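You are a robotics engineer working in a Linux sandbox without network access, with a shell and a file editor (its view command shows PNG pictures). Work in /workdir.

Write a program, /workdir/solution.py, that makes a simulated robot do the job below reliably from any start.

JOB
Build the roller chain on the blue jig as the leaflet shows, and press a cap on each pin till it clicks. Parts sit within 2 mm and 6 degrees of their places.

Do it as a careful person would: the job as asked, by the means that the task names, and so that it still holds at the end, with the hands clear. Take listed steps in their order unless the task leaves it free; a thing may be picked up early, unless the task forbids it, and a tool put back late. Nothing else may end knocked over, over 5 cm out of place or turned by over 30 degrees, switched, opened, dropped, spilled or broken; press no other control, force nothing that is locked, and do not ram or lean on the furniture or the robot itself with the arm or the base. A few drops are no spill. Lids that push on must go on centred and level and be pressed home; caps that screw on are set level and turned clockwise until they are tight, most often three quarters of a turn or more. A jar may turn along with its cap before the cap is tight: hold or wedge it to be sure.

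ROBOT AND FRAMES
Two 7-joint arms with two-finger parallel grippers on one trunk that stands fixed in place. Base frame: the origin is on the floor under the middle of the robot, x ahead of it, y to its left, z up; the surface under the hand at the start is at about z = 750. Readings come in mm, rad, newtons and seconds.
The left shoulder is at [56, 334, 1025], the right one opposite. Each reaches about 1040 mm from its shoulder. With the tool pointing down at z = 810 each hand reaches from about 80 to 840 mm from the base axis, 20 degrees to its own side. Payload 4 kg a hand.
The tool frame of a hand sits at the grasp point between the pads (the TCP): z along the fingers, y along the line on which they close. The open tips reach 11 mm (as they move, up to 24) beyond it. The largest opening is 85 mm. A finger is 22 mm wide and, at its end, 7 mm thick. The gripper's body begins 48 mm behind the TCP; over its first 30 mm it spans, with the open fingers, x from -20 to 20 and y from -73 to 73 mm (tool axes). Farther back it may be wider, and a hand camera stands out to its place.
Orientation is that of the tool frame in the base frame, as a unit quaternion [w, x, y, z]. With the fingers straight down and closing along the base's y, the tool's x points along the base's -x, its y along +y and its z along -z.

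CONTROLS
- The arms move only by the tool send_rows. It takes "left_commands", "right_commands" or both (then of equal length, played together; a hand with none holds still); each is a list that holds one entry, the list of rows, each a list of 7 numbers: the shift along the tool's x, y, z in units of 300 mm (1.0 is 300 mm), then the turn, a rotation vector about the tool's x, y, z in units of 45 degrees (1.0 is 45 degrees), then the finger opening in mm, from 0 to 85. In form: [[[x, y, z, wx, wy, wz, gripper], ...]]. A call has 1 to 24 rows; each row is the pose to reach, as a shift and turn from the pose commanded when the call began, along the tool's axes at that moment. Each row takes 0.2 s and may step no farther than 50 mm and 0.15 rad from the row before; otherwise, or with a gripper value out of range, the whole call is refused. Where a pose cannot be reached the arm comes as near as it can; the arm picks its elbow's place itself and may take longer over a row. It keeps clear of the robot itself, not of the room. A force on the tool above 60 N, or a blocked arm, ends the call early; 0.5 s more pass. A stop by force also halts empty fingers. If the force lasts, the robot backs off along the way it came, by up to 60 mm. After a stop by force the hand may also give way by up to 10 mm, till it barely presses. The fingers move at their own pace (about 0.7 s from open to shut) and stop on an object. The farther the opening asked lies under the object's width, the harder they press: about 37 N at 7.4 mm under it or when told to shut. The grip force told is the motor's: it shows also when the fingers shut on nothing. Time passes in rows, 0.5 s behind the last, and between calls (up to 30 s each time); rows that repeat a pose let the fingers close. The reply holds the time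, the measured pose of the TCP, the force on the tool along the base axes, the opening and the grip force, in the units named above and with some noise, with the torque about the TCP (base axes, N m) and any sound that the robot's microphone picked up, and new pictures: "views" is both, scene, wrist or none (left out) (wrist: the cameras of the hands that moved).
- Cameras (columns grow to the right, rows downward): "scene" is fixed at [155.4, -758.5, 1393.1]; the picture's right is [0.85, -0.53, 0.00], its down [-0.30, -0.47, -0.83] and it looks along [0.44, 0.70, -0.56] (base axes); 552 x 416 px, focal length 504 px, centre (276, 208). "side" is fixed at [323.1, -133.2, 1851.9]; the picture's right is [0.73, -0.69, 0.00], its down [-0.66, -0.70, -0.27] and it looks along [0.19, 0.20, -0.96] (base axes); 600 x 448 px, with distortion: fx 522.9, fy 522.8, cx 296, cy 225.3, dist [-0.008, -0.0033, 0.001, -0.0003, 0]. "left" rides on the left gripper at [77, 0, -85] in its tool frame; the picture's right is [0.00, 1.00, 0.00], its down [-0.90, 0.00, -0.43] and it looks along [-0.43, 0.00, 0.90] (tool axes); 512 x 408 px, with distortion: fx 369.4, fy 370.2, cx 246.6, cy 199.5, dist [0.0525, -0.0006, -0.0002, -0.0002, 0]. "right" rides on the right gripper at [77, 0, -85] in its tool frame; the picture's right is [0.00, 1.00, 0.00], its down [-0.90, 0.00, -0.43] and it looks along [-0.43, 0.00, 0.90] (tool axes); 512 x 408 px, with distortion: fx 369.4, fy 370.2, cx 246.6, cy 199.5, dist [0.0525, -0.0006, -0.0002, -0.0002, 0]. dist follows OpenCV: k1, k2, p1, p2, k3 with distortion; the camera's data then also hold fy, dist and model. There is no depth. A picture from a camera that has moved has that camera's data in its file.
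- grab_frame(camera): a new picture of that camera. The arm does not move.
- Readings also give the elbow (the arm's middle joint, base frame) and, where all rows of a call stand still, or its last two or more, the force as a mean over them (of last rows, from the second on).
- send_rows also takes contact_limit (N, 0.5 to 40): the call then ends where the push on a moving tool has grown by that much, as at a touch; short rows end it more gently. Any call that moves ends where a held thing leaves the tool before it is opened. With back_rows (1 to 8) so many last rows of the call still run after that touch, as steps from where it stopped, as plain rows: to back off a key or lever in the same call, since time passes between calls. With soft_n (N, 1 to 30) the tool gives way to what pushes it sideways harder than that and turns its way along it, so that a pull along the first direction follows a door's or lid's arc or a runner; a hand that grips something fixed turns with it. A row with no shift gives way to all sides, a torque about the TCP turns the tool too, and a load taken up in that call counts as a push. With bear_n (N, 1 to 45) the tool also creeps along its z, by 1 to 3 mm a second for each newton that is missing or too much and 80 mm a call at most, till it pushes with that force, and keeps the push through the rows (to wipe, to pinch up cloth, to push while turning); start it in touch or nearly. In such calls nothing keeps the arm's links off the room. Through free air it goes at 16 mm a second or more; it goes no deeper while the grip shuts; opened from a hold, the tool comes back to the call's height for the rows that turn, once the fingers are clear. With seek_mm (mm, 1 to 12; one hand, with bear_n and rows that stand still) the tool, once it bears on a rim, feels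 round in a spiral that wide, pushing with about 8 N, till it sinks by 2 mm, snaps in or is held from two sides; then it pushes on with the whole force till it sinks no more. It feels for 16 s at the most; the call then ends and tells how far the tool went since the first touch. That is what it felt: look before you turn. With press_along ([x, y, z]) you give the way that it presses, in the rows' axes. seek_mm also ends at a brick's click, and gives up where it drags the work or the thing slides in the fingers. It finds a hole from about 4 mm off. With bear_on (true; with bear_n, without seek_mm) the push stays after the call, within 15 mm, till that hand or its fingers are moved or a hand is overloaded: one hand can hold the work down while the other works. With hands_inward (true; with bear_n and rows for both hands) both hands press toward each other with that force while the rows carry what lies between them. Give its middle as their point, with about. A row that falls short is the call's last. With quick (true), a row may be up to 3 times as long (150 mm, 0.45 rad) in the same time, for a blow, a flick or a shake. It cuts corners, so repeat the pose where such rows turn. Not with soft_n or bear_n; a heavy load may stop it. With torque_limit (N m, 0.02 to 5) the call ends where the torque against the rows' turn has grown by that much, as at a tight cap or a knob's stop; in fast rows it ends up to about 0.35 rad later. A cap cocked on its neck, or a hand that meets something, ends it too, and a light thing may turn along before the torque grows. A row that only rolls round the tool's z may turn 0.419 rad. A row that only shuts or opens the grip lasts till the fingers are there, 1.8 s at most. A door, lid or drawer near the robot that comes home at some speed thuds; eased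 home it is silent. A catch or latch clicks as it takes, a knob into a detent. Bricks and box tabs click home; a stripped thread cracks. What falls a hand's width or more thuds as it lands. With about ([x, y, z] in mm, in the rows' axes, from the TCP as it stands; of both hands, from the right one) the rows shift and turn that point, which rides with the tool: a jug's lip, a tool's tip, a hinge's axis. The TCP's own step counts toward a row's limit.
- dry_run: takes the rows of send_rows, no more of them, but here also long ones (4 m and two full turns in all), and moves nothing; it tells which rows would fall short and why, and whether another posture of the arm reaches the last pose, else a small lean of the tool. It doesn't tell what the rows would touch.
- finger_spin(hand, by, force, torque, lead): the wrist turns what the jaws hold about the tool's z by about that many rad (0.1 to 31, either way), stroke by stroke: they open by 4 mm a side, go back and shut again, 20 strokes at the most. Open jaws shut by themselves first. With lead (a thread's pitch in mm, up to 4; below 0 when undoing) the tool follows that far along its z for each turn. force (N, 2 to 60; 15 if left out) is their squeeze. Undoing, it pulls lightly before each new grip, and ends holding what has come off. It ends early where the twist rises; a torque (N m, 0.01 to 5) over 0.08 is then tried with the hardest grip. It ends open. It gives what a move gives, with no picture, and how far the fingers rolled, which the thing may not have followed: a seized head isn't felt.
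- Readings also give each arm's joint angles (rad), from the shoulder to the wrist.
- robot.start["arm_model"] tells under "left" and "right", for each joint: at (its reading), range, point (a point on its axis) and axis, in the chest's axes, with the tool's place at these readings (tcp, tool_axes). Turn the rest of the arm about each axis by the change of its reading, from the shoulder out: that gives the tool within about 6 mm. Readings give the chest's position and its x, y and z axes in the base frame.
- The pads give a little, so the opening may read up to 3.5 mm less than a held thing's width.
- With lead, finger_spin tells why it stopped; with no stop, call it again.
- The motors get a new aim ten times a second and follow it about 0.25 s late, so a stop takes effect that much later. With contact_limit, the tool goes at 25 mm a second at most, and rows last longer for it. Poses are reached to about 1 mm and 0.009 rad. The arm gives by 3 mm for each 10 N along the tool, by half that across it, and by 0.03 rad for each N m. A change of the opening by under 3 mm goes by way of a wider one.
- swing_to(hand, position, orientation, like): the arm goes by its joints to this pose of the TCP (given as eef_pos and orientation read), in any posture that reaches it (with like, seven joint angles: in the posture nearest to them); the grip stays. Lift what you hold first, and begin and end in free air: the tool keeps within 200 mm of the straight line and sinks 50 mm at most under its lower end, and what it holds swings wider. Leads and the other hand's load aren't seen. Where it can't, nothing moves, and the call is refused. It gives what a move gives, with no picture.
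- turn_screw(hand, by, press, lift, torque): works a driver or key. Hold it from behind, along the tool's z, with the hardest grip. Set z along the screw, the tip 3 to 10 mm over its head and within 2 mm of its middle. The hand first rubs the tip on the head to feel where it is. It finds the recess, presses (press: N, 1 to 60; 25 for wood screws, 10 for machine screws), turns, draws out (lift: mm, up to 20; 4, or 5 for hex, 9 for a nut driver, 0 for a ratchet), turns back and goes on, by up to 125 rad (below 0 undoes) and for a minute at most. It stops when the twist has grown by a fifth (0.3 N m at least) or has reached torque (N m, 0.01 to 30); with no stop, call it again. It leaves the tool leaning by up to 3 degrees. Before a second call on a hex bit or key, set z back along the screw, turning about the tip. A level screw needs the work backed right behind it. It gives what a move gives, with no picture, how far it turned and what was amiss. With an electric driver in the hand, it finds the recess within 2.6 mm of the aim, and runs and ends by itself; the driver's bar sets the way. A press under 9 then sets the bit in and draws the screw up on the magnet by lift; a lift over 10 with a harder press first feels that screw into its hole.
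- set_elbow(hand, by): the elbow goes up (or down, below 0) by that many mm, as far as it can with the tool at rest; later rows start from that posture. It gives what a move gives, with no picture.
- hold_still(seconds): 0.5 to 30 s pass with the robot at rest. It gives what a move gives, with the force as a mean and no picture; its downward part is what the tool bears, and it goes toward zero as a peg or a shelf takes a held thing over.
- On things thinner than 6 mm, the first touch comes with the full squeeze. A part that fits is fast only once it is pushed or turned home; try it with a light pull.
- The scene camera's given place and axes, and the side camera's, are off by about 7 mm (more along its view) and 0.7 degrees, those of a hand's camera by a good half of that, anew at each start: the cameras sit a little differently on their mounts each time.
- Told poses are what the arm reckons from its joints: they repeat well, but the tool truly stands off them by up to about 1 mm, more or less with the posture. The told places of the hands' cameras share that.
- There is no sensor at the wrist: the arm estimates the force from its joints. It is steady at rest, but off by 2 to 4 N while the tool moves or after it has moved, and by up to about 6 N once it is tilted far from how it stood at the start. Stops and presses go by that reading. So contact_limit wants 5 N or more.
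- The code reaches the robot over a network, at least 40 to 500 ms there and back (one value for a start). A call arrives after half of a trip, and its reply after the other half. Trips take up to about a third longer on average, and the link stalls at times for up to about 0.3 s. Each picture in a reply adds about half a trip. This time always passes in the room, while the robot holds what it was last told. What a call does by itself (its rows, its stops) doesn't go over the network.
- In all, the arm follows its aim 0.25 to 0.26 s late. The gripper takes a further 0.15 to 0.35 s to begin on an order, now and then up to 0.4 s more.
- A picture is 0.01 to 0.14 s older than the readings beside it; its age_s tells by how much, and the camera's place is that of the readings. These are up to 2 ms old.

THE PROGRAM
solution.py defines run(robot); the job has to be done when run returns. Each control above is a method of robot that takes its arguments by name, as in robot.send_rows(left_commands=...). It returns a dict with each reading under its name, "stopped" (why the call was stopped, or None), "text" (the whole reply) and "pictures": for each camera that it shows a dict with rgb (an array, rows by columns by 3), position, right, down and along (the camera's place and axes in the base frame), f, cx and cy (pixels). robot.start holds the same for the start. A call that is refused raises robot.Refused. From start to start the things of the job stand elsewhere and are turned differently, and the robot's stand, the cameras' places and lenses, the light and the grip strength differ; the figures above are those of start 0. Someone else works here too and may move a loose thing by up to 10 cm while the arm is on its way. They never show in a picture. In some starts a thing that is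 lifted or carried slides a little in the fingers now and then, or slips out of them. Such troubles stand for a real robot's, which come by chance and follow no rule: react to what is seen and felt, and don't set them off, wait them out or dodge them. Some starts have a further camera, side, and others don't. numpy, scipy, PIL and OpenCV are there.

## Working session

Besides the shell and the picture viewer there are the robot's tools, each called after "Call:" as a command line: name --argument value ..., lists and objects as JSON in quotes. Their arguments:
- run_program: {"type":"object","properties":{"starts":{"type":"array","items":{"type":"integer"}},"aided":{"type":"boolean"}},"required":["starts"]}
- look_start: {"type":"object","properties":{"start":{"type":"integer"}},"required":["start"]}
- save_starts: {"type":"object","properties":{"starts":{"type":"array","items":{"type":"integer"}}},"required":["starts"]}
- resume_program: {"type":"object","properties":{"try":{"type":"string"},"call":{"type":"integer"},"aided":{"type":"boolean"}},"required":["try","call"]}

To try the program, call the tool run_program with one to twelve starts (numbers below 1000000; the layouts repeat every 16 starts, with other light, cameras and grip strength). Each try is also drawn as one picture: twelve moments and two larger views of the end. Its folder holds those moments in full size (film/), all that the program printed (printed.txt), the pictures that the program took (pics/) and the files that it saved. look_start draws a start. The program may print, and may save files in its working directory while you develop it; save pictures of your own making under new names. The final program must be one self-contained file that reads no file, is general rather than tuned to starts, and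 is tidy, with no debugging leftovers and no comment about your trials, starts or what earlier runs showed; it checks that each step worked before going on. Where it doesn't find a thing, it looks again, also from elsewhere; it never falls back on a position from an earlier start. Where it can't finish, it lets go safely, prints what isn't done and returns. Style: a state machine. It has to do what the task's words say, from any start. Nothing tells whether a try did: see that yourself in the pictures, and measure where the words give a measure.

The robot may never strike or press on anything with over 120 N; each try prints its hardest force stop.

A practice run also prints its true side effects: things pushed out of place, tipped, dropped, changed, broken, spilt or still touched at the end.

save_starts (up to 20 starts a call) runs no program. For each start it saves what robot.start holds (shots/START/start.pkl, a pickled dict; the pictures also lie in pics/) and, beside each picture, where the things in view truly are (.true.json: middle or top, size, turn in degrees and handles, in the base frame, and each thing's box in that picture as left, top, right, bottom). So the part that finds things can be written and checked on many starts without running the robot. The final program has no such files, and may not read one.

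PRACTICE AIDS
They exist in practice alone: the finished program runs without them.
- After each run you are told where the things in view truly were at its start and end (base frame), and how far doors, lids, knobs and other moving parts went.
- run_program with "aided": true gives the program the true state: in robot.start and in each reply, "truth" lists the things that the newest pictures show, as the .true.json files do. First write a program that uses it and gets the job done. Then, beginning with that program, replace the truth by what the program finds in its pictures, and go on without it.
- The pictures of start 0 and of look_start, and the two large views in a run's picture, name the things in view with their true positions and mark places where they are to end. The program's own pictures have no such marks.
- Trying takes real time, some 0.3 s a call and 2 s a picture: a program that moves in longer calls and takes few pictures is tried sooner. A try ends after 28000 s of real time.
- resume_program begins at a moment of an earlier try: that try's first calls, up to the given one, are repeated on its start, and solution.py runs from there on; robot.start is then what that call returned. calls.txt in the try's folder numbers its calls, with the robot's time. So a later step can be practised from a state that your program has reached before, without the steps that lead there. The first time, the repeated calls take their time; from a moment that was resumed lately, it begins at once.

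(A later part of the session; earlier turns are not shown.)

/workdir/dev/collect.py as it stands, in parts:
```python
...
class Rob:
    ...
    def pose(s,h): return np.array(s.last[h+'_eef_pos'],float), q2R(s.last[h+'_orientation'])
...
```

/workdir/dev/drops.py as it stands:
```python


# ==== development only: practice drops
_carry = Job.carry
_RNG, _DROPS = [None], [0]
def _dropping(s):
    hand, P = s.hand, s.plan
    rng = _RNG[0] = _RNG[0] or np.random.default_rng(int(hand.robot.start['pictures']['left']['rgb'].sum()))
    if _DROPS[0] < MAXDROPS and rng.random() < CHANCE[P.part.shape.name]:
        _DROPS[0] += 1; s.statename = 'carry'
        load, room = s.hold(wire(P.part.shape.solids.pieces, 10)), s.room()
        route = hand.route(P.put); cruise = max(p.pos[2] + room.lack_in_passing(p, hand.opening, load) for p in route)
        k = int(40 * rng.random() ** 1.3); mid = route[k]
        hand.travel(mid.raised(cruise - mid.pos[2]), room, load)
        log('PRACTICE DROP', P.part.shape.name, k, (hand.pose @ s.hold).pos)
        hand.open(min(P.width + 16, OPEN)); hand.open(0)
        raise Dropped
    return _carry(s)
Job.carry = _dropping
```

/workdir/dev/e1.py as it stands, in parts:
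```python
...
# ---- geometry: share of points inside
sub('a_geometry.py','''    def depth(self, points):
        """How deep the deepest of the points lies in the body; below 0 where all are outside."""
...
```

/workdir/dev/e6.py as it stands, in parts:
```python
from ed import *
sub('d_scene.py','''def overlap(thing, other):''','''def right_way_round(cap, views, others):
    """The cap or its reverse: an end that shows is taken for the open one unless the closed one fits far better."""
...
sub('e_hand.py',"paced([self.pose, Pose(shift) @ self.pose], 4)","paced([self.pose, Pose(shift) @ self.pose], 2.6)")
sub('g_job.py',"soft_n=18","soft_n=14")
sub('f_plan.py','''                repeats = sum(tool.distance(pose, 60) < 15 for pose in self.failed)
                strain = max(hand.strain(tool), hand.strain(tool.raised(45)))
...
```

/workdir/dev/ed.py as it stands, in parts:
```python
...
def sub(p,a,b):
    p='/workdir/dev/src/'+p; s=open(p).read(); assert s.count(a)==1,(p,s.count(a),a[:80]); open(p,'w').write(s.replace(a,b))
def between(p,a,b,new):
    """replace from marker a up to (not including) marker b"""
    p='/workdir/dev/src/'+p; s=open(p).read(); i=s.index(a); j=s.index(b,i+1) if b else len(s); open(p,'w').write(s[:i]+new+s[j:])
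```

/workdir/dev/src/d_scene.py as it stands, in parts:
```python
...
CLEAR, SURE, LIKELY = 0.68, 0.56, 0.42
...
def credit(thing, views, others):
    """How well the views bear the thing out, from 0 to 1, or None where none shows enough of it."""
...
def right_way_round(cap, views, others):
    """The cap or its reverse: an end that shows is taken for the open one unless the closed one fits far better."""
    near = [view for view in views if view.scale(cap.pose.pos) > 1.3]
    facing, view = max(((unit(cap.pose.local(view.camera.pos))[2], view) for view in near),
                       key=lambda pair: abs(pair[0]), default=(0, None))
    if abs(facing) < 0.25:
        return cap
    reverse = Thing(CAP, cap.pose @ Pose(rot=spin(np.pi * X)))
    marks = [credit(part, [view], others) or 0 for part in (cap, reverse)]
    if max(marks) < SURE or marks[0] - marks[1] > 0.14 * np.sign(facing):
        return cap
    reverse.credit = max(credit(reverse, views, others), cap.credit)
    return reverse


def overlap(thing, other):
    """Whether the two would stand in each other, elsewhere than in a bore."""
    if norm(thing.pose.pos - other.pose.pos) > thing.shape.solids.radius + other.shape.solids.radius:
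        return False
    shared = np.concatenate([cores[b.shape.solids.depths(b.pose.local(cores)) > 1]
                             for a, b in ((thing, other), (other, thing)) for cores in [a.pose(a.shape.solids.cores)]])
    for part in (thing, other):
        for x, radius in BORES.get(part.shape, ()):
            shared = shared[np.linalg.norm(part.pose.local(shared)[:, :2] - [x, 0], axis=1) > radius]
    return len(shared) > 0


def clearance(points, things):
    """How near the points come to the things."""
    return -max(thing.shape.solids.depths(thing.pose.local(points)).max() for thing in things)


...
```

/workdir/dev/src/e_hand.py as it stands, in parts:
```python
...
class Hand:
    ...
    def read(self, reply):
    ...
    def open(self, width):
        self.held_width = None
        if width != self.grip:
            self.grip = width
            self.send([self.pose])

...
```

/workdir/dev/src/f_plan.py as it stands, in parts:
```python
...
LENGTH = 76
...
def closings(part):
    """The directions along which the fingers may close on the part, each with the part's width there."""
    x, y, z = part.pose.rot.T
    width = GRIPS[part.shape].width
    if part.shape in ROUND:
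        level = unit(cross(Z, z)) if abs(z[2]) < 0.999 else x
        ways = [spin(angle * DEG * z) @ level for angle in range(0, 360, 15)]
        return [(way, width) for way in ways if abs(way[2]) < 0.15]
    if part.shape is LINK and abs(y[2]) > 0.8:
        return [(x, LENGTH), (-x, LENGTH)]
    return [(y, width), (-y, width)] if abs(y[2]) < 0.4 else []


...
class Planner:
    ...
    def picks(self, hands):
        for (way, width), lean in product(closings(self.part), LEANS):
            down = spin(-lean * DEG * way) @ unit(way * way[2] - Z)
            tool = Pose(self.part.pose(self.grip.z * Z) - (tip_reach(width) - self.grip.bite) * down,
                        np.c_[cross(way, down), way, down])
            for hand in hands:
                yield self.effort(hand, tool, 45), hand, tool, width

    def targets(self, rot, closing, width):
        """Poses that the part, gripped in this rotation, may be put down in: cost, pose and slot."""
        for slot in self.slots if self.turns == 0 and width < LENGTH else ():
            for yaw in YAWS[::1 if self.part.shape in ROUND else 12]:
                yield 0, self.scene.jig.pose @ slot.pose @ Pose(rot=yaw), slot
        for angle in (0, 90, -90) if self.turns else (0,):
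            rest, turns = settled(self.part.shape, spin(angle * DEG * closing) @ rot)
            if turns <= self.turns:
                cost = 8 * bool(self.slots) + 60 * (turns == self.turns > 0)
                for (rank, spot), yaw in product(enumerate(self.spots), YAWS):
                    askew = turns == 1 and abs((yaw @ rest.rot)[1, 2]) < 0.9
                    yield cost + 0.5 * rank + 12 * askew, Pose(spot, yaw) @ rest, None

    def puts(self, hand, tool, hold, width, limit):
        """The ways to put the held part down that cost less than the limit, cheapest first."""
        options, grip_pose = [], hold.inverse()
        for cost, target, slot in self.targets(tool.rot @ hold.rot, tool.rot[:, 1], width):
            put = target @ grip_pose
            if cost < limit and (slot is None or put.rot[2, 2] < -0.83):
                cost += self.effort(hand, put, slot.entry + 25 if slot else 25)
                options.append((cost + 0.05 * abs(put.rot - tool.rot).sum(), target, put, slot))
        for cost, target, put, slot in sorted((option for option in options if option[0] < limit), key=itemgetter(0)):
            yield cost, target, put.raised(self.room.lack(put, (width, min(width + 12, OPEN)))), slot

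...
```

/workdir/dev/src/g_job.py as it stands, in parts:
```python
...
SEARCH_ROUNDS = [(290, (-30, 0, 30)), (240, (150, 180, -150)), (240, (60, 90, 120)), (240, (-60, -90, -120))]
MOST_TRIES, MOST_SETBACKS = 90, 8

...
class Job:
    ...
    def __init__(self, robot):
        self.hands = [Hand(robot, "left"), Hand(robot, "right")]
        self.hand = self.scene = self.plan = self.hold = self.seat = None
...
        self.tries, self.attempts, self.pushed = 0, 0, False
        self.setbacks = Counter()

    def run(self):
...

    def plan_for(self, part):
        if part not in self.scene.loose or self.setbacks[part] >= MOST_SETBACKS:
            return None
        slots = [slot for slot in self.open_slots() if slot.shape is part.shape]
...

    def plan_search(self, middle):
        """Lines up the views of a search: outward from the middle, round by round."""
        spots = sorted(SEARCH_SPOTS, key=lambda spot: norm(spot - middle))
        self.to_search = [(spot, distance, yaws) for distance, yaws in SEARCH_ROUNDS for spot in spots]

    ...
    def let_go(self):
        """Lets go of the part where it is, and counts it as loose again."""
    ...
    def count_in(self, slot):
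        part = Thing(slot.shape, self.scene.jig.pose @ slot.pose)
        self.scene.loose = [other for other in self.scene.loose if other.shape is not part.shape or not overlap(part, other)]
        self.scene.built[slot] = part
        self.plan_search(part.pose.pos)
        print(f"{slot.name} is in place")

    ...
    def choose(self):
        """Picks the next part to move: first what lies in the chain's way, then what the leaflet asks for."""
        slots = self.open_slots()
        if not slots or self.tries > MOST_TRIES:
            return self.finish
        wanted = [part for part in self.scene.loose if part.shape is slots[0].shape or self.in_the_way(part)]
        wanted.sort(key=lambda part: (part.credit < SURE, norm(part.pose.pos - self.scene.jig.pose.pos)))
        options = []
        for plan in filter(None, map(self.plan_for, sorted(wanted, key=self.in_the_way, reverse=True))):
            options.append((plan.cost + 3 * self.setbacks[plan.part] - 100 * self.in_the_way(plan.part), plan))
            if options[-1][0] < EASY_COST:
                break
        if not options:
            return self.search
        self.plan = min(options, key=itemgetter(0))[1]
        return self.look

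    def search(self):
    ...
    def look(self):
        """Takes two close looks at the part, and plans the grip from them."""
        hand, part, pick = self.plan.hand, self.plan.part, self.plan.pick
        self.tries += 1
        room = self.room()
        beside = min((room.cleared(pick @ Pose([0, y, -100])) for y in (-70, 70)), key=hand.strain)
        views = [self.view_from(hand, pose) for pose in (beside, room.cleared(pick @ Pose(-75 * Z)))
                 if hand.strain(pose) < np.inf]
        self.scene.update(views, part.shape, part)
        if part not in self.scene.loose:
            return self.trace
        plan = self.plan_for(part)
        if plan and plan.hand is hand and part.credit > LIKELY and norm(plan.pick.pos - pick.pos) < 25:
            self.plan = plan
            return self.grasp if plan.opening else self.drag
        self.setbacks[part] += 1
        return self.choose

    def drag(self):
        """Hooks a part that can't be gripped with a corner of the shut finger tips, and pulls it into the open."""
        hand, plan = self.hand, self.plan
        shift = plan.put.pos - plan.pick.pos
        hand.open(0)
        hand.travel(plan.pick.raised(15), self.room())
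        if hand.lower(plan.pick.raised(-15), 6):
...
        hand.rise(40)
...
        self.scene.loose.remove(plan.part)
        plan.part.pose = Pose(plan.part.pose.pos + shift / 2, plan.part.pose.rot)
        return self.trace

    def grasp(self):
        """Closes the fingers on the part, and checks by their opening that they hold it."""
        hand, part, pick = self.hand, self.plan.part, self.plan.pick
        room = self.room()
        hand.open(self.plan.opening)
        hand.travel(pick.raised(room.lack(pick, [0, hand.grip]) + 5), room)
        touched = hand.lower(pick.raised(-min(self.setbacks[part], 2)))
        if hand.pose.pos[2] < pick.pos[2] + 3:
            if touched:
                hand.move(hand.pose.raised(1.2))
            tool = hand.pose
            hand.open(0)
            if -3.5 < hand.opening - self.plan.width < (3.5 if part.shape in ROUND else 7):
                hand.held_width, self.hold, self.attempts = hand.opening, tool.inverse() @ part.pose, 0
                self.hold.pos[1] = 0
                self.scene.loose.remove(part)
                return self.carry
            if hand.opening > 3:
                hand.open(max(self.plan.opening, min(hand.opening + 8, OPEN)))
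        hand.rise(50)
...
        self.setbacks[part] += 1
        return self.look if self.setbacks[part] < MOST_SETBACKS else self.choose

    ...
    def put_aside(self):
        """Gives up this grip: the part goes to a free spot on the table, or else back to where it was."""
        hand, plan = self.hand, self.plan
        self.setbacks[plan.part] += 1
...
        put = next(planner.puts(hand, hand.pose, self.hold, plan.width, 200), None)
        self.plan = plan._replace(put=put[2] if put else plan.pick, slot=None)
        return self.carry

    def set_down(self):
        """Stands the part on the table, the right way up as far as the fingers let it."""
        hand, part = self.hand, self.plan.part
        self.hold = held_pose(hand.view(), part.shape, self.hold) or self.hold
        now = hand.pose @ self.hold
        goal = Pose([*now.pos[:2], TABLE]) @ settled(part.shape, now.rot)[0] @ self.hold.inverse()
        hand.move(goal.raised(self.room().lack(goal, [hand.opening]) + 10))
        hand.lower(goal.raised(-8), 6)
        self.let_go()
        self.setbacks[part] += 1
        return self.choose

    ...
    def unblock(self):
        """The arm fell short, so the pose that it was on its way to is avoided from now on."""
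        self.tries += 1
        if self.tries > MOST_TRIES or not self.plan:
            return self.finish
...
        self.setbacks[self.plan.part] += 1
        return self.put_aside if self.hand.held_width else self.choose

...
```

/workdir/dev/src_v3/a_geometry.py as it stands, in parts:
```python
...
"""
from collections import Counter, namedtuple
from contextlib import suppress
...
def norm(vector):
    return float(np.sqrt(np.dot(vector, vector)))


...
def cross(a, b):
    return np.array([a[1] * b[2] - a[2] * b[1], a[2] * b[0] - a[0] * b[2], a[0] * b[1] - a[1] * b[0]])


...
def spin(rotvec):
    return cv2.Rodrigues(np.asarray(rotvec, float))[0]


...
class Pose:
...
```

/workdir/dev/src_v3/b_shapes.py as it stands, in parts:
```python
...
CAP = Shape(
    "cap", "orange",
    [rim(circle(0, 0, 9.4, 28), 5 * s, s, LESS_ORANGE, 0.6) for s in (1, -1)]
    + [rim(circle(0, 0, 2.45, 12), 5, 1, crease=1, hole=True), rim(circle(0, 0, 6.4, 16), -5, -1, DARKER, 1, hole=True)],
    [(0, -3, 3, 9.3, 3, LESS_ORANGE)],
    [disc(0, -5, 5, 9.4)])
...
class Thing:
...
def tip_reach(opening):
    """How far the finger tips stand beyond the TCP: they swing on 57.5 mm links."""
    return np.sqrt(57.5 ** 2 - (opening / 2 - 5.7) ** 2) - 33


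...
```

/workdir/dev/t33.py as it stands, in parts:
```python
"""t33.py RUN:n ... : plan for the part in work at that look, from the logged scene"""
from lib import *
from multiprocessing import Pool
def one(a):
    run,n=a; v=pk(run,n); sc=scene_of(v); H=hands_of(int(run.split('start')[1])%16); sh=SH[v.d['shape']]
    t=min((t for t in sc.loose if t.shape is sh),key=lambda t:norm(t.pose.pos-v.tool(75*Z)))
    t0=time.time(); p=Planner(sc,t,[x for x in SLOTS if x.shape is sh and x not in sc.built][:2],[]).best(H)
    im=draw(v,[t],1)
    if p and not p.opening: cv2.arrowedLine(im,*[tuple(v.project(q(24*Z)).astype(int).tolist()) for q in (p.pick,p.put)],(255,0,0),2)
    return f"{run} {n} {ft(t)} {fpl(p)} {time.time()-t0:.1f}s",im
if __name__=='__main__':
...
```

View /workdir/pics/a.png

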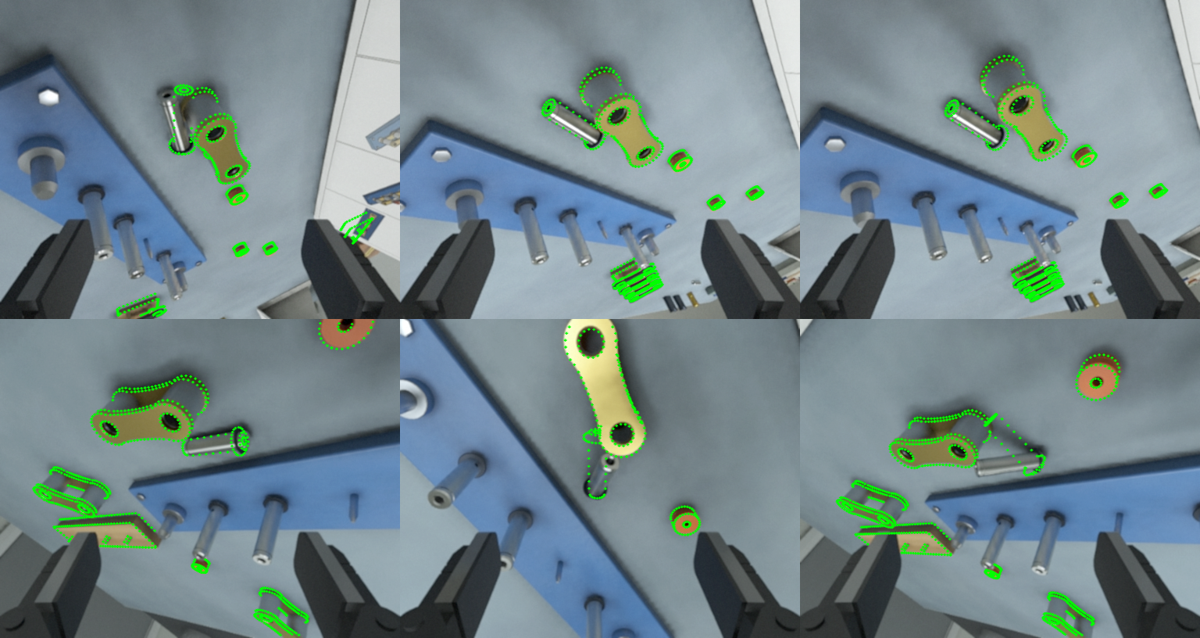

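```bash
cd /workdir/dev; export OMP_NUM_THREADS=1 OPENBLAS_NUM_THREADS=1
cat > e7.py <<'E'
from ed import *
between('d_scene.py','''    reverse = Thing(CAP, cap.pose @''','''def overlap(thing, other):''','''    reverse = copy(cap)
    reverse.pose = cap.pose @ Pose(rot=spin(np.pi * X))
    marks = [credit(part, [view], others) or 0 for part in (cap, reverse)]
    return cap if max(marks) < SURE or marks[0] - marks[1] > 0.14 * np.sign(facing) else reverse


''')
sub('f_plan.py','''        return [(way, width) for way in ways if abs(way[2]) < 0.15]
''','''        ends = [(z, part.shape.height), (-z, part.shape.height)]
        return [(way, span) for way, span in [*product(ways, [width]), *ends] if abs(way[2]) < 0.15]
''')
sub('f_plan.py','''            tool = Pose(self.part.pose(self.grip.z * Z) - (tip_reach(width) - self.grip.bite) * down,
                        np.c_[cross(way, down), way, down])
''','''            middle = self.part.pose(self.grip.z * Z * (width == self.grip.width))
            tool = Pose(middle - (tip_reach(width) - self.grip.bite) * down, np.c_[cross(way, down), way, down])
''')
sub('f_plan.py',"if self.turns == 0 and width < LENGTH else ()","if self.turns == 0 else ()")
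sub('f_plan.py',"def targets(self, rot, closing, width):","def targets(self, rot, closing):")
sub('f_plan.py',"tool.rot[:, 1], width):","tool.rot[:, 1]):")
g='g_job.py'
sub(g,"MOST_TRIES, MOST_SETBACKS = 90, 8","MOST_TRIES, MOST_SETBACKS = 120, 12")
sub(g,'''        self.surveys, self.to_search, self.failed_poses = [], [], []
''','''        self.surveys, self.to_search, self.failed_poses, self.trouble_spots = [], [], [], []
''')
sub(g,'''        self.setbacks = Counter()
''','')
sub('a_geometry.py',"from collections import Counter, namedtuple","from collections import namedtuple")
sub(g,'''    def plan_for(self, part):''','''    def note_setback(self, avoid=None):
        """Remembers where a try with the present part came to nothing, and a tool pose to avoid from now on."""
        self.trouble_spots.append(self.plan.part.pose.pos)
        self.failed_poses += [avoid] if avoid else []

    def setbacks(self, part):
        return sum(norm(part.pose.pos - spot) < 25 for spot in self.trouble_spots)

    def plan_for(self, part):''')
sub(g,'''    def plan_search(self, middle):''','''    def plan_room_for(self, parts):
        """A plan that lifts another loose part away from beside one of these, or None."""
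        near = [other for other in self.scene.loose if other not in parts and self.setbacks(other) < 3
                and clearance(other.pose(other.shape.solids.corners), parts) < 20]
        return next((plan for plan in map(self.plan_for, near) if plan and plan.opening), None)

    def plan_search(self, middle):''')
sub(g,'''        if not options:
            return self.search
        self.plan = min(options, key=itemgetter(0))[1]
        return self.look
''','''        plan = min(options, key=itemgetter(0))[1] if options else None
        if wanted and not (plan and plan.opening and self.setbacks(plan.part) < 4):
            plan = self.plan_room_for([plan.part] if plan else wanted) or plan
        self.plan = plan or self.plan
        return self.look if plan else self.search
''')
sub(g,'''        if part not in self.scene.loose:
            return self.trace
''','''        if part not in self.scene.loose:
            self.note_setback(pick)
            return self.trace
''')
sub(g,'''            return self.grasp if plan.opening else self.drag
        self.setbacks[part] += 1
''','''            return self.grasp if plan.opening else self.drag
        self.note_setback()
''')
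sub(g,'''        self.failed_poses.append(plan.put)
''','''        self.note_setback(plan.put)
''')
sub(g,'''        self.failed_poses.append(pick)
        self.setbacks[part] += 1
''','''        self.note_setback(pick)
''')
sub(g,'''        self.setbacks[plan.part] += 1
        planner''','''        planner''')
sub(g,'''        self.let_go()
        self.setbacks[part] += 1
''','''        self.let_go()
        self.note_setback()
''')
sub(g,'''            self.setbacks[part] += 1
            self.scene.update''','''            self.note_setback()
            self.scene.update''')
sub(g,'''        self.failed_poses.append(self.plan.put if self.hand.held_width else self.plan.pick)
        self.setbacks[self.plan.part] += 1
''','''        self.note_setback(self.plan.put if self.hand.held_width else self.plan.pick)
''')
sub(g,'''        self.scene.built[slot] = part
''','''        self.scene.built[slot] = part
        self.trouble_spots.clear()
''')
s=open('src/'+g).read(); s=re.sub(r'self\.setbacks\[([\w.]+)\]',r'self.setbacks(\1)',s); open('src/'+g,'w').write(s)
E
python3 e7.py; grep -n "setback" src/g_job.py;  python3 t33.py 020_start12:213,242,270,299,627 019_start0:808 019_start4:566 019_start5:380
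```

```text
86:    def note_setback(self, avoid=None):
91:    def setbacks(self, part):
95:        if part not in self.scene.loose or self.setbacks(part) >= MOST_SETBACKS:
102:        near = [other for other in self.scene.loose if other not in parts and self.setbacks(other) < 3
204:            options.append((plan.cost + 3 * self.setbacks(plan.part) - 100 * self.in_the_way(plan.part), plan))
208:        if wanted and not (plan and plan.opening and self.setbacks(plan.part) < 4):
241:            self.note_setback(pick)
247:        self.note_setback()
259:        self.note_setback(plan.put)
270:        touched = hand.lower(pick.raised(-min(self.setbacks(part), 2)))
284:        self.note_setback(pick)
285:        return self.look if self.setbacks(part) < MOST_SETBACKS else self.choose
309:        self.note_setback()
366:            self.note_setback()
397:        self.note_setback(self.plan.put if self.hand.held_width else self.plan.pick)
020_start12 213 pin[618.   2. 758.]y160t94c0.72 grip l c70 [160.   0.   4.] [-198.  -62.    0.] 0.4s
020_start12 242 pin[617.   4. 758.]y180t94c0.80 DRAG l c18 [-140.   22.   24.] [ 0. 60.  0.] 0.7s
020_start12 270 pin[612.  -3. 758.]y180t94c0.69 DRAG l c15 [-125.   22.   24.] [-8. 29.  0.] 0.4s
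020_start12 299 pin[598. -43. 758.]y176t94c0.75 grip r c70 [176.  -0.   4.] [-179.  -17.    0.] 0.2s
020_start12 627 pin[594. -42. 758.]y150t94c0.84 DRAG r c16 [155.  22. -24.] [ 16. -58.   0.] 0.4s
019_start0 808 cap[666. -12. 771.]y37t90c0.53 DRAG r c78 [-165.  -22.  -24.] [  8. -29.   0.] 0.6s
019_start4 566 cap[490. -27. 759.]y-135t94c0.59 DRAG l c15 [110.  22. -24.] [-15. -26.   0.] 0.5s
019_start5 380 cap[694. -80. 759.]y-161t90c0.61 grip r c69 [-161.   -8.   -0.] [-234.   80.   -0.] 0.2s
```

```bash
cd /workdir/dev; ls; wc -l src/*.py; cat build.py
```

```text
base0.py
base1.py
build.py
cal.pk
calls.sh
collect.py
corr0.npy
crop.py
dbg.py
drops.py
e1.py
e2.py
e3.py
e4.py
e5.py
e6.py
e7.py
ed.py
ev.py
good_017.py
lg.sh
lib.py
m1.py
m2.py
m3.py
m4.py
m5.py
m6.py
mont.py
show.py
sm.sh
src
src_v1
src_v2
src_v3
t1.py
t10.py
t11.py
t12.py
t13.py
t14.py
t15.py
t2.py
t20.py
t21.py
t22.py
t23.py
t24.py
t25.py
t26.py
t27.py
t3.py
t30.py
t31.py
t32.py
t33.py
t34.py
t35.py
t36.py
t4.py
t5.py
t6.py
t7.py
t8.py
t9.py
t_cal.py
v0.py
v1.py
  135 src/a_geometry.py
  153 src/b_shapes.py
  263 src/c_view.py
  382 src/d_scene.py
  162 src/e_hand.py
  249 src/f_plan.py
  414 src/g_job.py
 1758 total
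import glob,sys,re
s=''.join(open(f).read().rstrip('\n')+'\n\n\n' for f in sorted(glob.glob('/workdir/dev/src/[a-z]_*.py'))).rstrip('\n')+'\n'
def before(mark,line):
    global s
    assert s.count(mark)==1,(mark,s.count(mark)); i=s.index(mark); j=s.rindex('\n',0,i)+1
    ind=re.match(' *',s[j:]).group(); s=s[:j]+ind+line+'\n'+s[j:]
if len(sys.argv)>1:
    job=s[s.index('    # ---- states'):]; states=re.findall(r'\n    def (\w+)\(self\)',job)
    before("if norm(error[:2]) <","log('     align err',error*[1,1,1,57,57,57],'jig',(seat@slot.pose.inverse()).pos-self.scene.jig.pose.pos)")
    before("return (seen.credit or 0) > least","log(f'     check {slot.name} {seen.credit or 0:.2f}',seen.pose.twist_from(seat)*[1,1,1,57,57,57])")
    before("return self.hand.clicked if self.plan","log(f'     gap {self.gap():.1f}')")
    before("return pose if mark >","log(f'     held {mark:.2f} change',pose.twist_from(hold)*[1,1,1,57,57,57])")
    s+=f'STATES={states}\n'+open('/workdir/dev/dbg.py').read()
if len(sys.argv)>2: s+=f'\nMAXDROPS,CHANCE={sys.argv[2]}\n'+open('/workdir/dev/drops.py').read()
open('/workdir/solution.py','w').write(s); compile(s,'s','exec'); print(len(s.splitlines()),'lines')
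```

```bash
cd /workdir/dev; cat src/g_job.py
```

```text
# ---------------------------------------------------------------- the job

# Poses for looking over the table with the left hand (x, y, z, yaw, lean); the right hand mirrors them.
SURVEYS = [[(400, 390, 1050, 15, 0), (400, 130, 1050, 0, 0), (620, 130, 1020, 0, 10), (620, 390, 1020, 15, 10),
            (560, 470, 1020, 75, 0)],
           [(420, 400, 1020, 170, -24), (420, 130, 1020, 150, -24), (640, 130, 1020, 160, -24),
            (640, 400, 1020, 180, -24)]]
# Spots to look at in a search, and for each round of it the camera's distance and its yaws to choose from.
SEARCH_SPOTS = np.array(box((380, 580, 780), range(-500, 501, 200), [TABLE]))
SEARCH_ROUNDS = [(290, (-30, 0, 30)), (240, (150, 180, -150)), (240, (60, 90, 120)), (240, (-60, -90, -120))]
MOST_TRIES, MOST_SETBACKS = 120, 12


def held_pose(view, shape, hold):
    """A held part's pose in the tool frame: as gripped, unless it has clearly slid. None where it isn't made out."""
    def match(guess, shifts, turns):
        part = Thing(shape, view.tool @ guess)
        fit([view], [part], stiffness(shifts, turns, view.tool.rot), (8, 5, 3, 2, 2), anchor=view.tool @ hold)
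        return Outline(view, part).agreement(), view.tool.inverse() @ part.pose

    mark, pose = match(hold, [2, 0.8, 0.15], [0.4, 0.5, 1.5])
    if mark < 0.66:
        guesses = [hold.nudged(np.r_[x, 0, z, angle * DEG * Y])
                   for x, z, angle in product((-5, 0, 5), (-3, 3), (-15, -7, 0, 7, 15))]
        better, slid = max((match(guess, [3, 0.8, 2], [1, 5, 1.5]) for guess in guesses), key=itemgetter(0))
        if better > max(mark + 0.12, 0.45) and 2.5 < slid.distance(pose, 30) < 18:
            mark, pose = better, slid
    return pose if mark > 0.3 else None


class Job:
    """A state machine: each state is a method that returns the next state."""

    def __init__(self, robot):
        self.hands = [Hand(robot, "left"), Hand(robot, "right")]
        self.hand = self.scene = self.plan = self.hold = self.seat = None
        self.surveys, self.to_search, self.failed_poses, self.trouble_spots = [], [], [], []
        self.tries, self.attempts, self.pushed = 0, 0, False

    def run(self):
        state = self.survey
        while state:
            try:
                state = state()
            except Dropped:
                state = self.lose
            except Blocked:
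                state = self.unblock

    # ---- helpers

    def room(self):
        return self.scene.room() if self.scene else Room(Relief(Relief().heights + 200))

    def use(self, hand):
        """Makes this the working hand, with the other one out of its way."""
        for other in self.hands:
            if other is not hand and other.misses(other.home, 20):
                self.hand = other
                other.travel(other.home, self.room())
        self.hand = hand

    def view_from(self, hand, pose):
        self.use(hand)
        hand.travel(pose, self.room())
        hand.open(OPEN)
        return hand.view()

    def view_of(self, spot, distance, yaws, hands):
        """A view of the spot by the hand that gets one most easily, or None."""
        room = self.room()
        options = [(hand.strain(pose) + 3 * (hand is not self.hand), hand, pose) for hand in hands
                   for pose in [room.viewpoint(hand, spot, distance, yaws)] if pose]
        with suppress(Blocked):
            return self.view_from(*min(options, key=itemgetter(0))[1:]) if options else None

    def open_slots(self):
        """The empty slots of the leaflet's first step that isn't done."""
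        steps = ([slot for slot in step if slot not in self.scene.built] for step in STEPS)
        return next(filter(None, steps), [])

    def in_the_way(self, part):
        corners = self.scene.jig.pose.local(part.pose(part.shape.solids.corners))
        return (abs(corners[:, :2]) < [145, 32]).all(1).any()

    def note_setback(self, avoid=None):
        """Remembers where a try with the present part came to nothing, and a tool pose to avoid from now on."""
        self.trouble_spots.append(self.plan.part.pose.pos)
        self.failed_poses += [avoid] if avoid else []

    def setbacks(self, part):
        return sum(norm(part.pose.pos - spot) < 25 for spot in self.trouble_spots)

    def plan_for(self, part):
        if part not in self.scene.loose or self.setbacks(part) >= MOST_SETBACKS:
            return None
        slots = [slot for slot in self.open_slots() if slot.shape is part.shape]
        return Planner(self.scene, part, slots, self.failed_poses).best(self.hands)

    def plan_room_for(self, parts):
        """A plan that lifts another loose part away from beside one of these, or None."""
        near = [other for other in self.scene.loose if other not in parts and self.setbacks(other) < 3
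                and clearance(other.pose(other.shape.solids.corners), parts) < 20]
        return next((plan for plan in map(self.plan_for, near) if plan and plan.opening), None)

    def plan_search(self, middle):
        """Lines up the views of a search: outward from the middle, round by round."""
        spots = sorted(SEARCH_SPOTS, key=lambda spot: norm(spot - middle))
        self.to_search = [(spot, distance, yaws) for distance, yaws in SEARCH_ROUNDS for spot in spots]

    def turns_up(self, shape, least, spot, distance, yaws):
        """Looks at the spot, and tells whether a part of this shape has turned up, with at least that credit."""
        known, view = list(self.scene.loose), self.view_of(spot, distance, yaws, self.hands)
        if not view:
            return False
        for slot in self.open_slots():
            if slot.shape is shape and shape is not CAP and self.scene.seated(slot, [view], SURE):
                self.count_in(slot)
                return True
        self.scene.update([view], shape)
        return any(part.shape is shape and part not in known and part.credit > least for part in self.scene.loose)

    def jig_in(self, view, held):
        """The jig's pose as this view shows it, which takes out what is left of the arm's and camera's errors."""
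        chain = [copy(thing) for thing in (self.scene.jig, *self.scene.built.values())]
        fit([view], chain, stiffness([1.5, 1.5, 0.7], [0.15, 0.15, 0.3]), (6, 4, 3, 2, 2), [*self.scene.loose, held])
        return chain[0].pose

    def gap(self):
        """How far the held part stands above its seat."""
        return (self.hand.pose @ self.hold).pos[2] - self.seat.pos[2]

    def is_home(self):
        return self.hand.clicked if self.plan.part.shape is CAP else self.gap() < 2.5

    def let_go(self):
        """Lets go of the part where it is, and counts it as loose again."""
        part = self.plan.part
        part.pose = self.hand.pose @ self.hold
        if part.shape not in ROUND and part.pose.rot[2, 2] < 0:
            part.pose = part.pose @ Pose(rot=spin(np.pi * X))
        self.scene.loose.append(part)
        self.hand.open(min(self.plan.width + 12, OPEN))
        self.hand.rise(45)

    def count_in(self, slot):
        part = Thing(slot.shape, self.scene.jig.pose @ slot.pose)
        self.scene.loose = [other for other in self.scene.loose if other.shape is not part.shape or not overlap(part, other)]
        self.scene.built[slot] = part
        self.trouble_spots.clear()
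        self.plan_search(part.pose.pos)
        print(f"{slot.name} is in place")

    # ---- states

    def survey(self):
        """Looks over the table until it has found the jig."""
        for poses in SURVEYS:
            for hand, (x, y, z, yaw, lean) in product(self.hands, poses):
                with suppress(Blocked):
                    pose = Pose([x, y * hand.side, z], tool_rot(yaw * hand.side * DEG, lean * DEG))
                    self.surveys.append((hand, self.view_from(hand, pose)))
            for hand in self.hands:
                hand.grey = table_grey([view for owner, view in self.surveys if owner is hand])
            views = [hand.renewed(view) for hand, view in self.surveys]
            guess = next(patches(views, JIG), None)
            if guess:
                self.scene = Scene(Thing(JIG, guess), views)
                return self.calibrate
        print("The jig was not found.")
        return self.finish

    def calibrate(self):
        """Calibrates both cameras on the jig, and then finds the parts in the survey's views."""
        seen, jig = list(self.surveys), self.scene.jig.pose
        for hand in self.hands[::-1]:
            for along, distance, yaws in ((-30, 290, (90, 75)), (30, 210, (150, 180)), (0, 250, (-90, -120)),
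                                          (60, 170, (-150, 180))):
                view = self.view_of(jig.pos + along * hand.side * Y, distance, np.multiply(yaws, hand.side), [hand])
                seen += [(hand, view)] if view else []
        by_hand = [[hand.renewed(view) for owner, view in seen if owner is hand] for hand in self.hands]
        mounts, jig, counts = calibrate(by_hand, [hand.mount for hand in self.hands], jig)
        if min(counts) < 2:
            print("The jig does not show well enough to both cameras.")
            return self.finish
        for hand, mount in zip(self.hands, mounts):
            hand.mount = mount
        views = [hand.renewed(view) for hand, view in self.surveys]
        self.scene = Scene(Thing(JIG, jig), views)
        self.scene.update(views)
        self.surveys.clear()
        self.plan_search(jig.pos)
        return self.choose

    def choose(self):
        """Picks the next part to move: first what lies in the chain's way, then what the leaflet asks for."""
        slots = self.open_slots()
        if not slots or self.tries > MOST_TRIES:
            return self.finish
        wanted = [part for part in self.scene.loose if part.shape is slots[0].shape or self.in_the_way(part)]
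        wanted.sort(key=lambda part: (part.credit < SURE, norm(part.pose.pos - self.scene.jig.pose.pos)))
        options = []
        for plan in filter(None, map(self.plan_for, sorted(wanted, key=self.in_the_way, reverse=True))):
            options.append((plan.cost + 3 * self.setbacks(plan.part) - 100 * self.in_the_way(plan.part), plan))
            if options[-1][0] < EASY_COST:
                break
        plan = min(options, key=itemgetter(0))[1] if options else None
        if wanted and not (plan and plan.opening and self.setbacks(plan.part) < 4):
            plan = self.plan_room_for([plan.part] if plan else wanted) or plan
        self.plan = plan or self.plan
        return self.look if plan else self.search

    def search(self):
        """Looks at one place after the other until a part of the wanted kind turns up."""
        shape = self.open_slots()[0].shape
        while self.to_search:
            if self.turns_up(shape, LIKELY, *self.to_search.pop(0)):
                return self.choose
        print(f"No {shape.name} was found that the hands can take.")
        return self.finish

    def trace(self):
        """Looks for a part that has gone, from all sides, around where it was last."""
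        shape, last_seen = self.plan.part.shape, np.r_[self.plan.part.pose.pos[:2], TABLE]
        self.plan_search(last_seen)
        for distance, yaws in SEARCH_ROUNDS if self.scene.lacking(shape) > 0 else ():
            if self.turns_up(shape, SURE, last_seen, distance, yaws):
                break
        return self.choose

    def look(self):
        """Takes two close looks at the part, and plans the grip from them."""
        hand, part, pick = self.plan.hand, self.plan.part, self.plan.pick
        self.tries += 1
        room = self.room()
        beside = min((room.cleared(pick @ Pose([0, y, -100])) for y in (-70, 70)), key=hand.strain)
        views = [self.view_from(hand, pose) for pose in (beside, room.cleared(pick @ Pose(-75 * Z)))
                 if hand.strain(pose) < np.inf]
        self.scene.update(views, part.shape, part)
        if part not in self.scene.loose:
            self.note_setback(pick)
            return self.trace
        plan = self.plan_for(part)
        if plan and plan.hand is hand and part.credit > LIKELY and norm(plan.pick.pos - pick.pos) < 25:
            self.plan = plan
            return self.grasp if plan.opening else self.drag
        self.note_setback()
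        return self.choose

    def drag(self):
        """Hooks a part that can't be gripped with a corner of the shut finger tips, and pulls it into the open."""
        hand, plan = self.hand, self.plan
        shift = plan.put.pos - plan.pick.pos
        hand.open(0)
        hand.travel(plan.pick.raised(15), self.room())
        if hand.lower(plan.pick.raised(-15), 6):
            hand.press(6, shift=shift, soft_n=14)
        hand.rise(40)
        self.note_setback(plan.put)
        self.scene.loose.remove(plan.part)
        plan.part.pose = Pose(plan.part.pose.pos + shift / 2, plan.part.pose.rot)
        return self.trace

    def grasp(self):
        """Closes the fingers on the part, and checks by their opening that they hold it."""
        hand, part, pick = self.hand, self.plan.part, self.plan.pick
        room = self.room()
        hand.open(self.plan.opening)
        hand.travel(pick.raised(room.lack(pick, [0, hand.grip]) + 5), room)
        touched = hand.lower(pick.raised(-min(self.setbacks(part), 2)))
        if hand.pose.pos[2] < pick.pos[2] + 3:
            if touched:
                hand.move(hand.pose.raised(1.2))
            tool = hand.pose
            hand.open(0)
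            if -3.5 < hand.opening - self.plan.width < (3.5 if part.shape in ROUND else 7):
                hand.held_width, self.hold, self.attempts = hand.opening, tool.inverse() @ part.pose, 0
                self.hold.pos[1] = 0
                self.scene.loose.remove(part)
                return self.carry
            if hand.opening > 3:
                hand.open(max(self.plan.opening, min(hand.opening + 8, OPEN)))
        hand.rise(50)
        self.note_setback(pick)
        return self.look if self.setbacks(part) < MOST_SETBACKS else self.choose

    def carry(self):
        slot, load = self.plan.slot, self.hold(wire(self.plan.part.shape.solids.pieces, 10))
        self.hand.travel(self.plan.put.raised(slot.entry + 22 if slot else 22), self.room(), load)
        return self.align if slot else self.set_down

    def put_aside(self):
        """Gives up this grip: the part goes to a free spot on the table, or else back to where it was."""
        hand, plan = self.hand, self.plan
        planner = Planner(self.scene, Thing(plan.part.shape, hand.pose @ self.hold), [], self.failed_poses)
        put = next(planner.puts(hand, hand.pose, self.hold, plan.width, 200), None)
        self.plan = plan._replace(put=put[2] if put else plan.pick, slot=None)
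        return self.carry

    def set_down(self):
        """Stands the part on the table, the right way up as far as the fingers let it."""
        hand, part = self.hand, self.plan.part
        self.hold = held_pose(hand.view(), part.shape, self.hold) or self.hold
        now = hand.pose @ self.hold
        goal = Pose([*now.pos[:2], TABLE]) @ settled(part.shape, now.rot)[0] @ self.hold.inverse()
        hand.move(goal.raised(self.room().lack(goal, [hand.opening]) + 10))
        hand.lower(goal.raised(-8), 6)
        self.let_go()
        self.note_setback()
        return self.choose

    def align(self):
        """Brings the part just over its place, by views that show both the part and the jig."""
        hand, slot, room = self.hand, self.plan.slot, self.room()
        for _ in range(5):
            view = hand.view()
            hold = held_pose(view, slot.shape, self.hold)
            if not hold:
                return self.put_aside
            self.hold, now = hold, hand.pose @ hold
            seat = self.jig_in(view, Thing(slot.shape, now)) @ slot.pose
            heading = seat.rot.T @ now.rot[:, 0]
            yaw = np.arctan2(heading[1], heading[0])
            self.seat = seat @ Pose(rot=spin((yaw if slot.shape in ROUND else np.pi * round(yaw / np.pi)) * Z))
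            put = self.seat @ hold.inverse()
            slid = put.distance(self.plan.put, 50) > 6
            if slid and (hand.strain(put) == np.inf or room.lack(put, [hand.opening]) > 4):
                return self.put_aside
            error = self.seat.raised(slot.entry + 5).twist_from(now)
            if norm(error[:2]) < 1.2 and abs(error[2]) < 3 and norm(error[3:]) < 2 * DEG:
                return self.insert
            hand.move(put.raised(slot.entry + 5))
        return self.put_aside

    def insert(self):
        """Lowers the part into its place; where it comes down on a rim, the hand feels for the hole."""
        hand, entry, put = self.hand, self.plan.slot.entry, self.seat @ self.hold.inverse()
        hand.clicked = self.pushed = False
        self.attempts += 1
        hand.move(put.raised(entry + 3))
        hand.lower(put.raised(-6))
        if not self.is_home():
            hand.press(6, seek_mm=1 + 2 * self.attempts)
        if not self.is_home():
            hand.lower(hand.pose.raised(-self.gap() - 6), 12)
        if self.is_home() or self.gap() < max(entry - 6, 2.5):
            self.let_go()
            return self.check
        if 2.5 < abs(entry - self.gap()) < 8:
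            self.hold = hand.pose.inverse() @ (hand.pose @ self.hold).raised(entry - self.gap())
        hand.rise(10)
        return self.align if self.attempts < 3 else self.put_aside

    def check(self):
        """Looks whether the part sits in its place."""
        hand, part, slot = self.hand, self.plan.part, self.plan.slot
        hand.open(OPEN)
        view = hand.view()
        seated = self.scene.seated(slot, [view], LIKELY, part)
        if seated and (hand.clicked or part.shape is not CAP):
            self.scene.loose.remove(part)
            self.count_in(slot)
        elif not self.pushed and (seated or part.shape is not CAP):
            return self.push
        else:
            self.note_setback()
            self.scene.update([view], part.shape, part)
        return self.choose

    def push(self):
        """Presses a part that is on its pins, but not home, with the shut finger tips."""
        hand, part = self.hand, self.plan.part
        self.pushed = True
        over = hand.pose
        home = Pose(self.seat.pos + (part.shape.height / 2 + tip_reach(0)) * Z, tool_rot(tool_angles(over.rot)[0]))
        hand.open(0)
        hand.move(home.raised(max(part.pose.pos[2] - self.seat.pos[2], 0) + 12))
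        hand.lower(home.raised(-6), 20 if part.shape is CAP else 8)
        hand.rise(30)
        hand.move(over)
        return self.check

    def lose(self):
        """The part has slipped out, a little before the hand came to a stop."""
        part, hand = self.plan.part, self.hand
        print(f"A {part.shape.name} slipped out of the fingers.")
        back = self.plan.pick.pos - hand.pose.pos
        part.pose = Pose(hand.pose.pos + unit(back) * min(norm(back), 40))
        hand.rise(20)
        return self.trace

    def unblock(self):
        """The arm fell short, so the pose that it was on its way to is avoided from now on."""
        self.tries += 1
        if self.tries > MOST_TRIES or not self.plan:
            return self.finish
        self.note_setback(self.plan.put if self.hand.held_width else self.plan.pick)
        return self.put_aside if self.hand.held_width else self.choose

    def finish(self):
        """Leaves both hands empty and clear, and says what is not done."""
        for hand in self.hands:
            with suppress(Blocked, Dropped):
                if hand.held_width:
                    hand.lower(hand.pose.raised(TABLE - hand.pose.pos[2]), 6)
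                    hand.open(min(hand.opening + 12, OPEN))
                hand.travel(hand.home, self.room())
        missing = [slot.name for slot in SLOTS if not self.scene or slot not in self.scene.built]
        print("Not done: " + ", ".join(missing) if missing else "The chain is built and all four caps have clicked.")
        return None


def run(robot):
    Job(robot).run()
```

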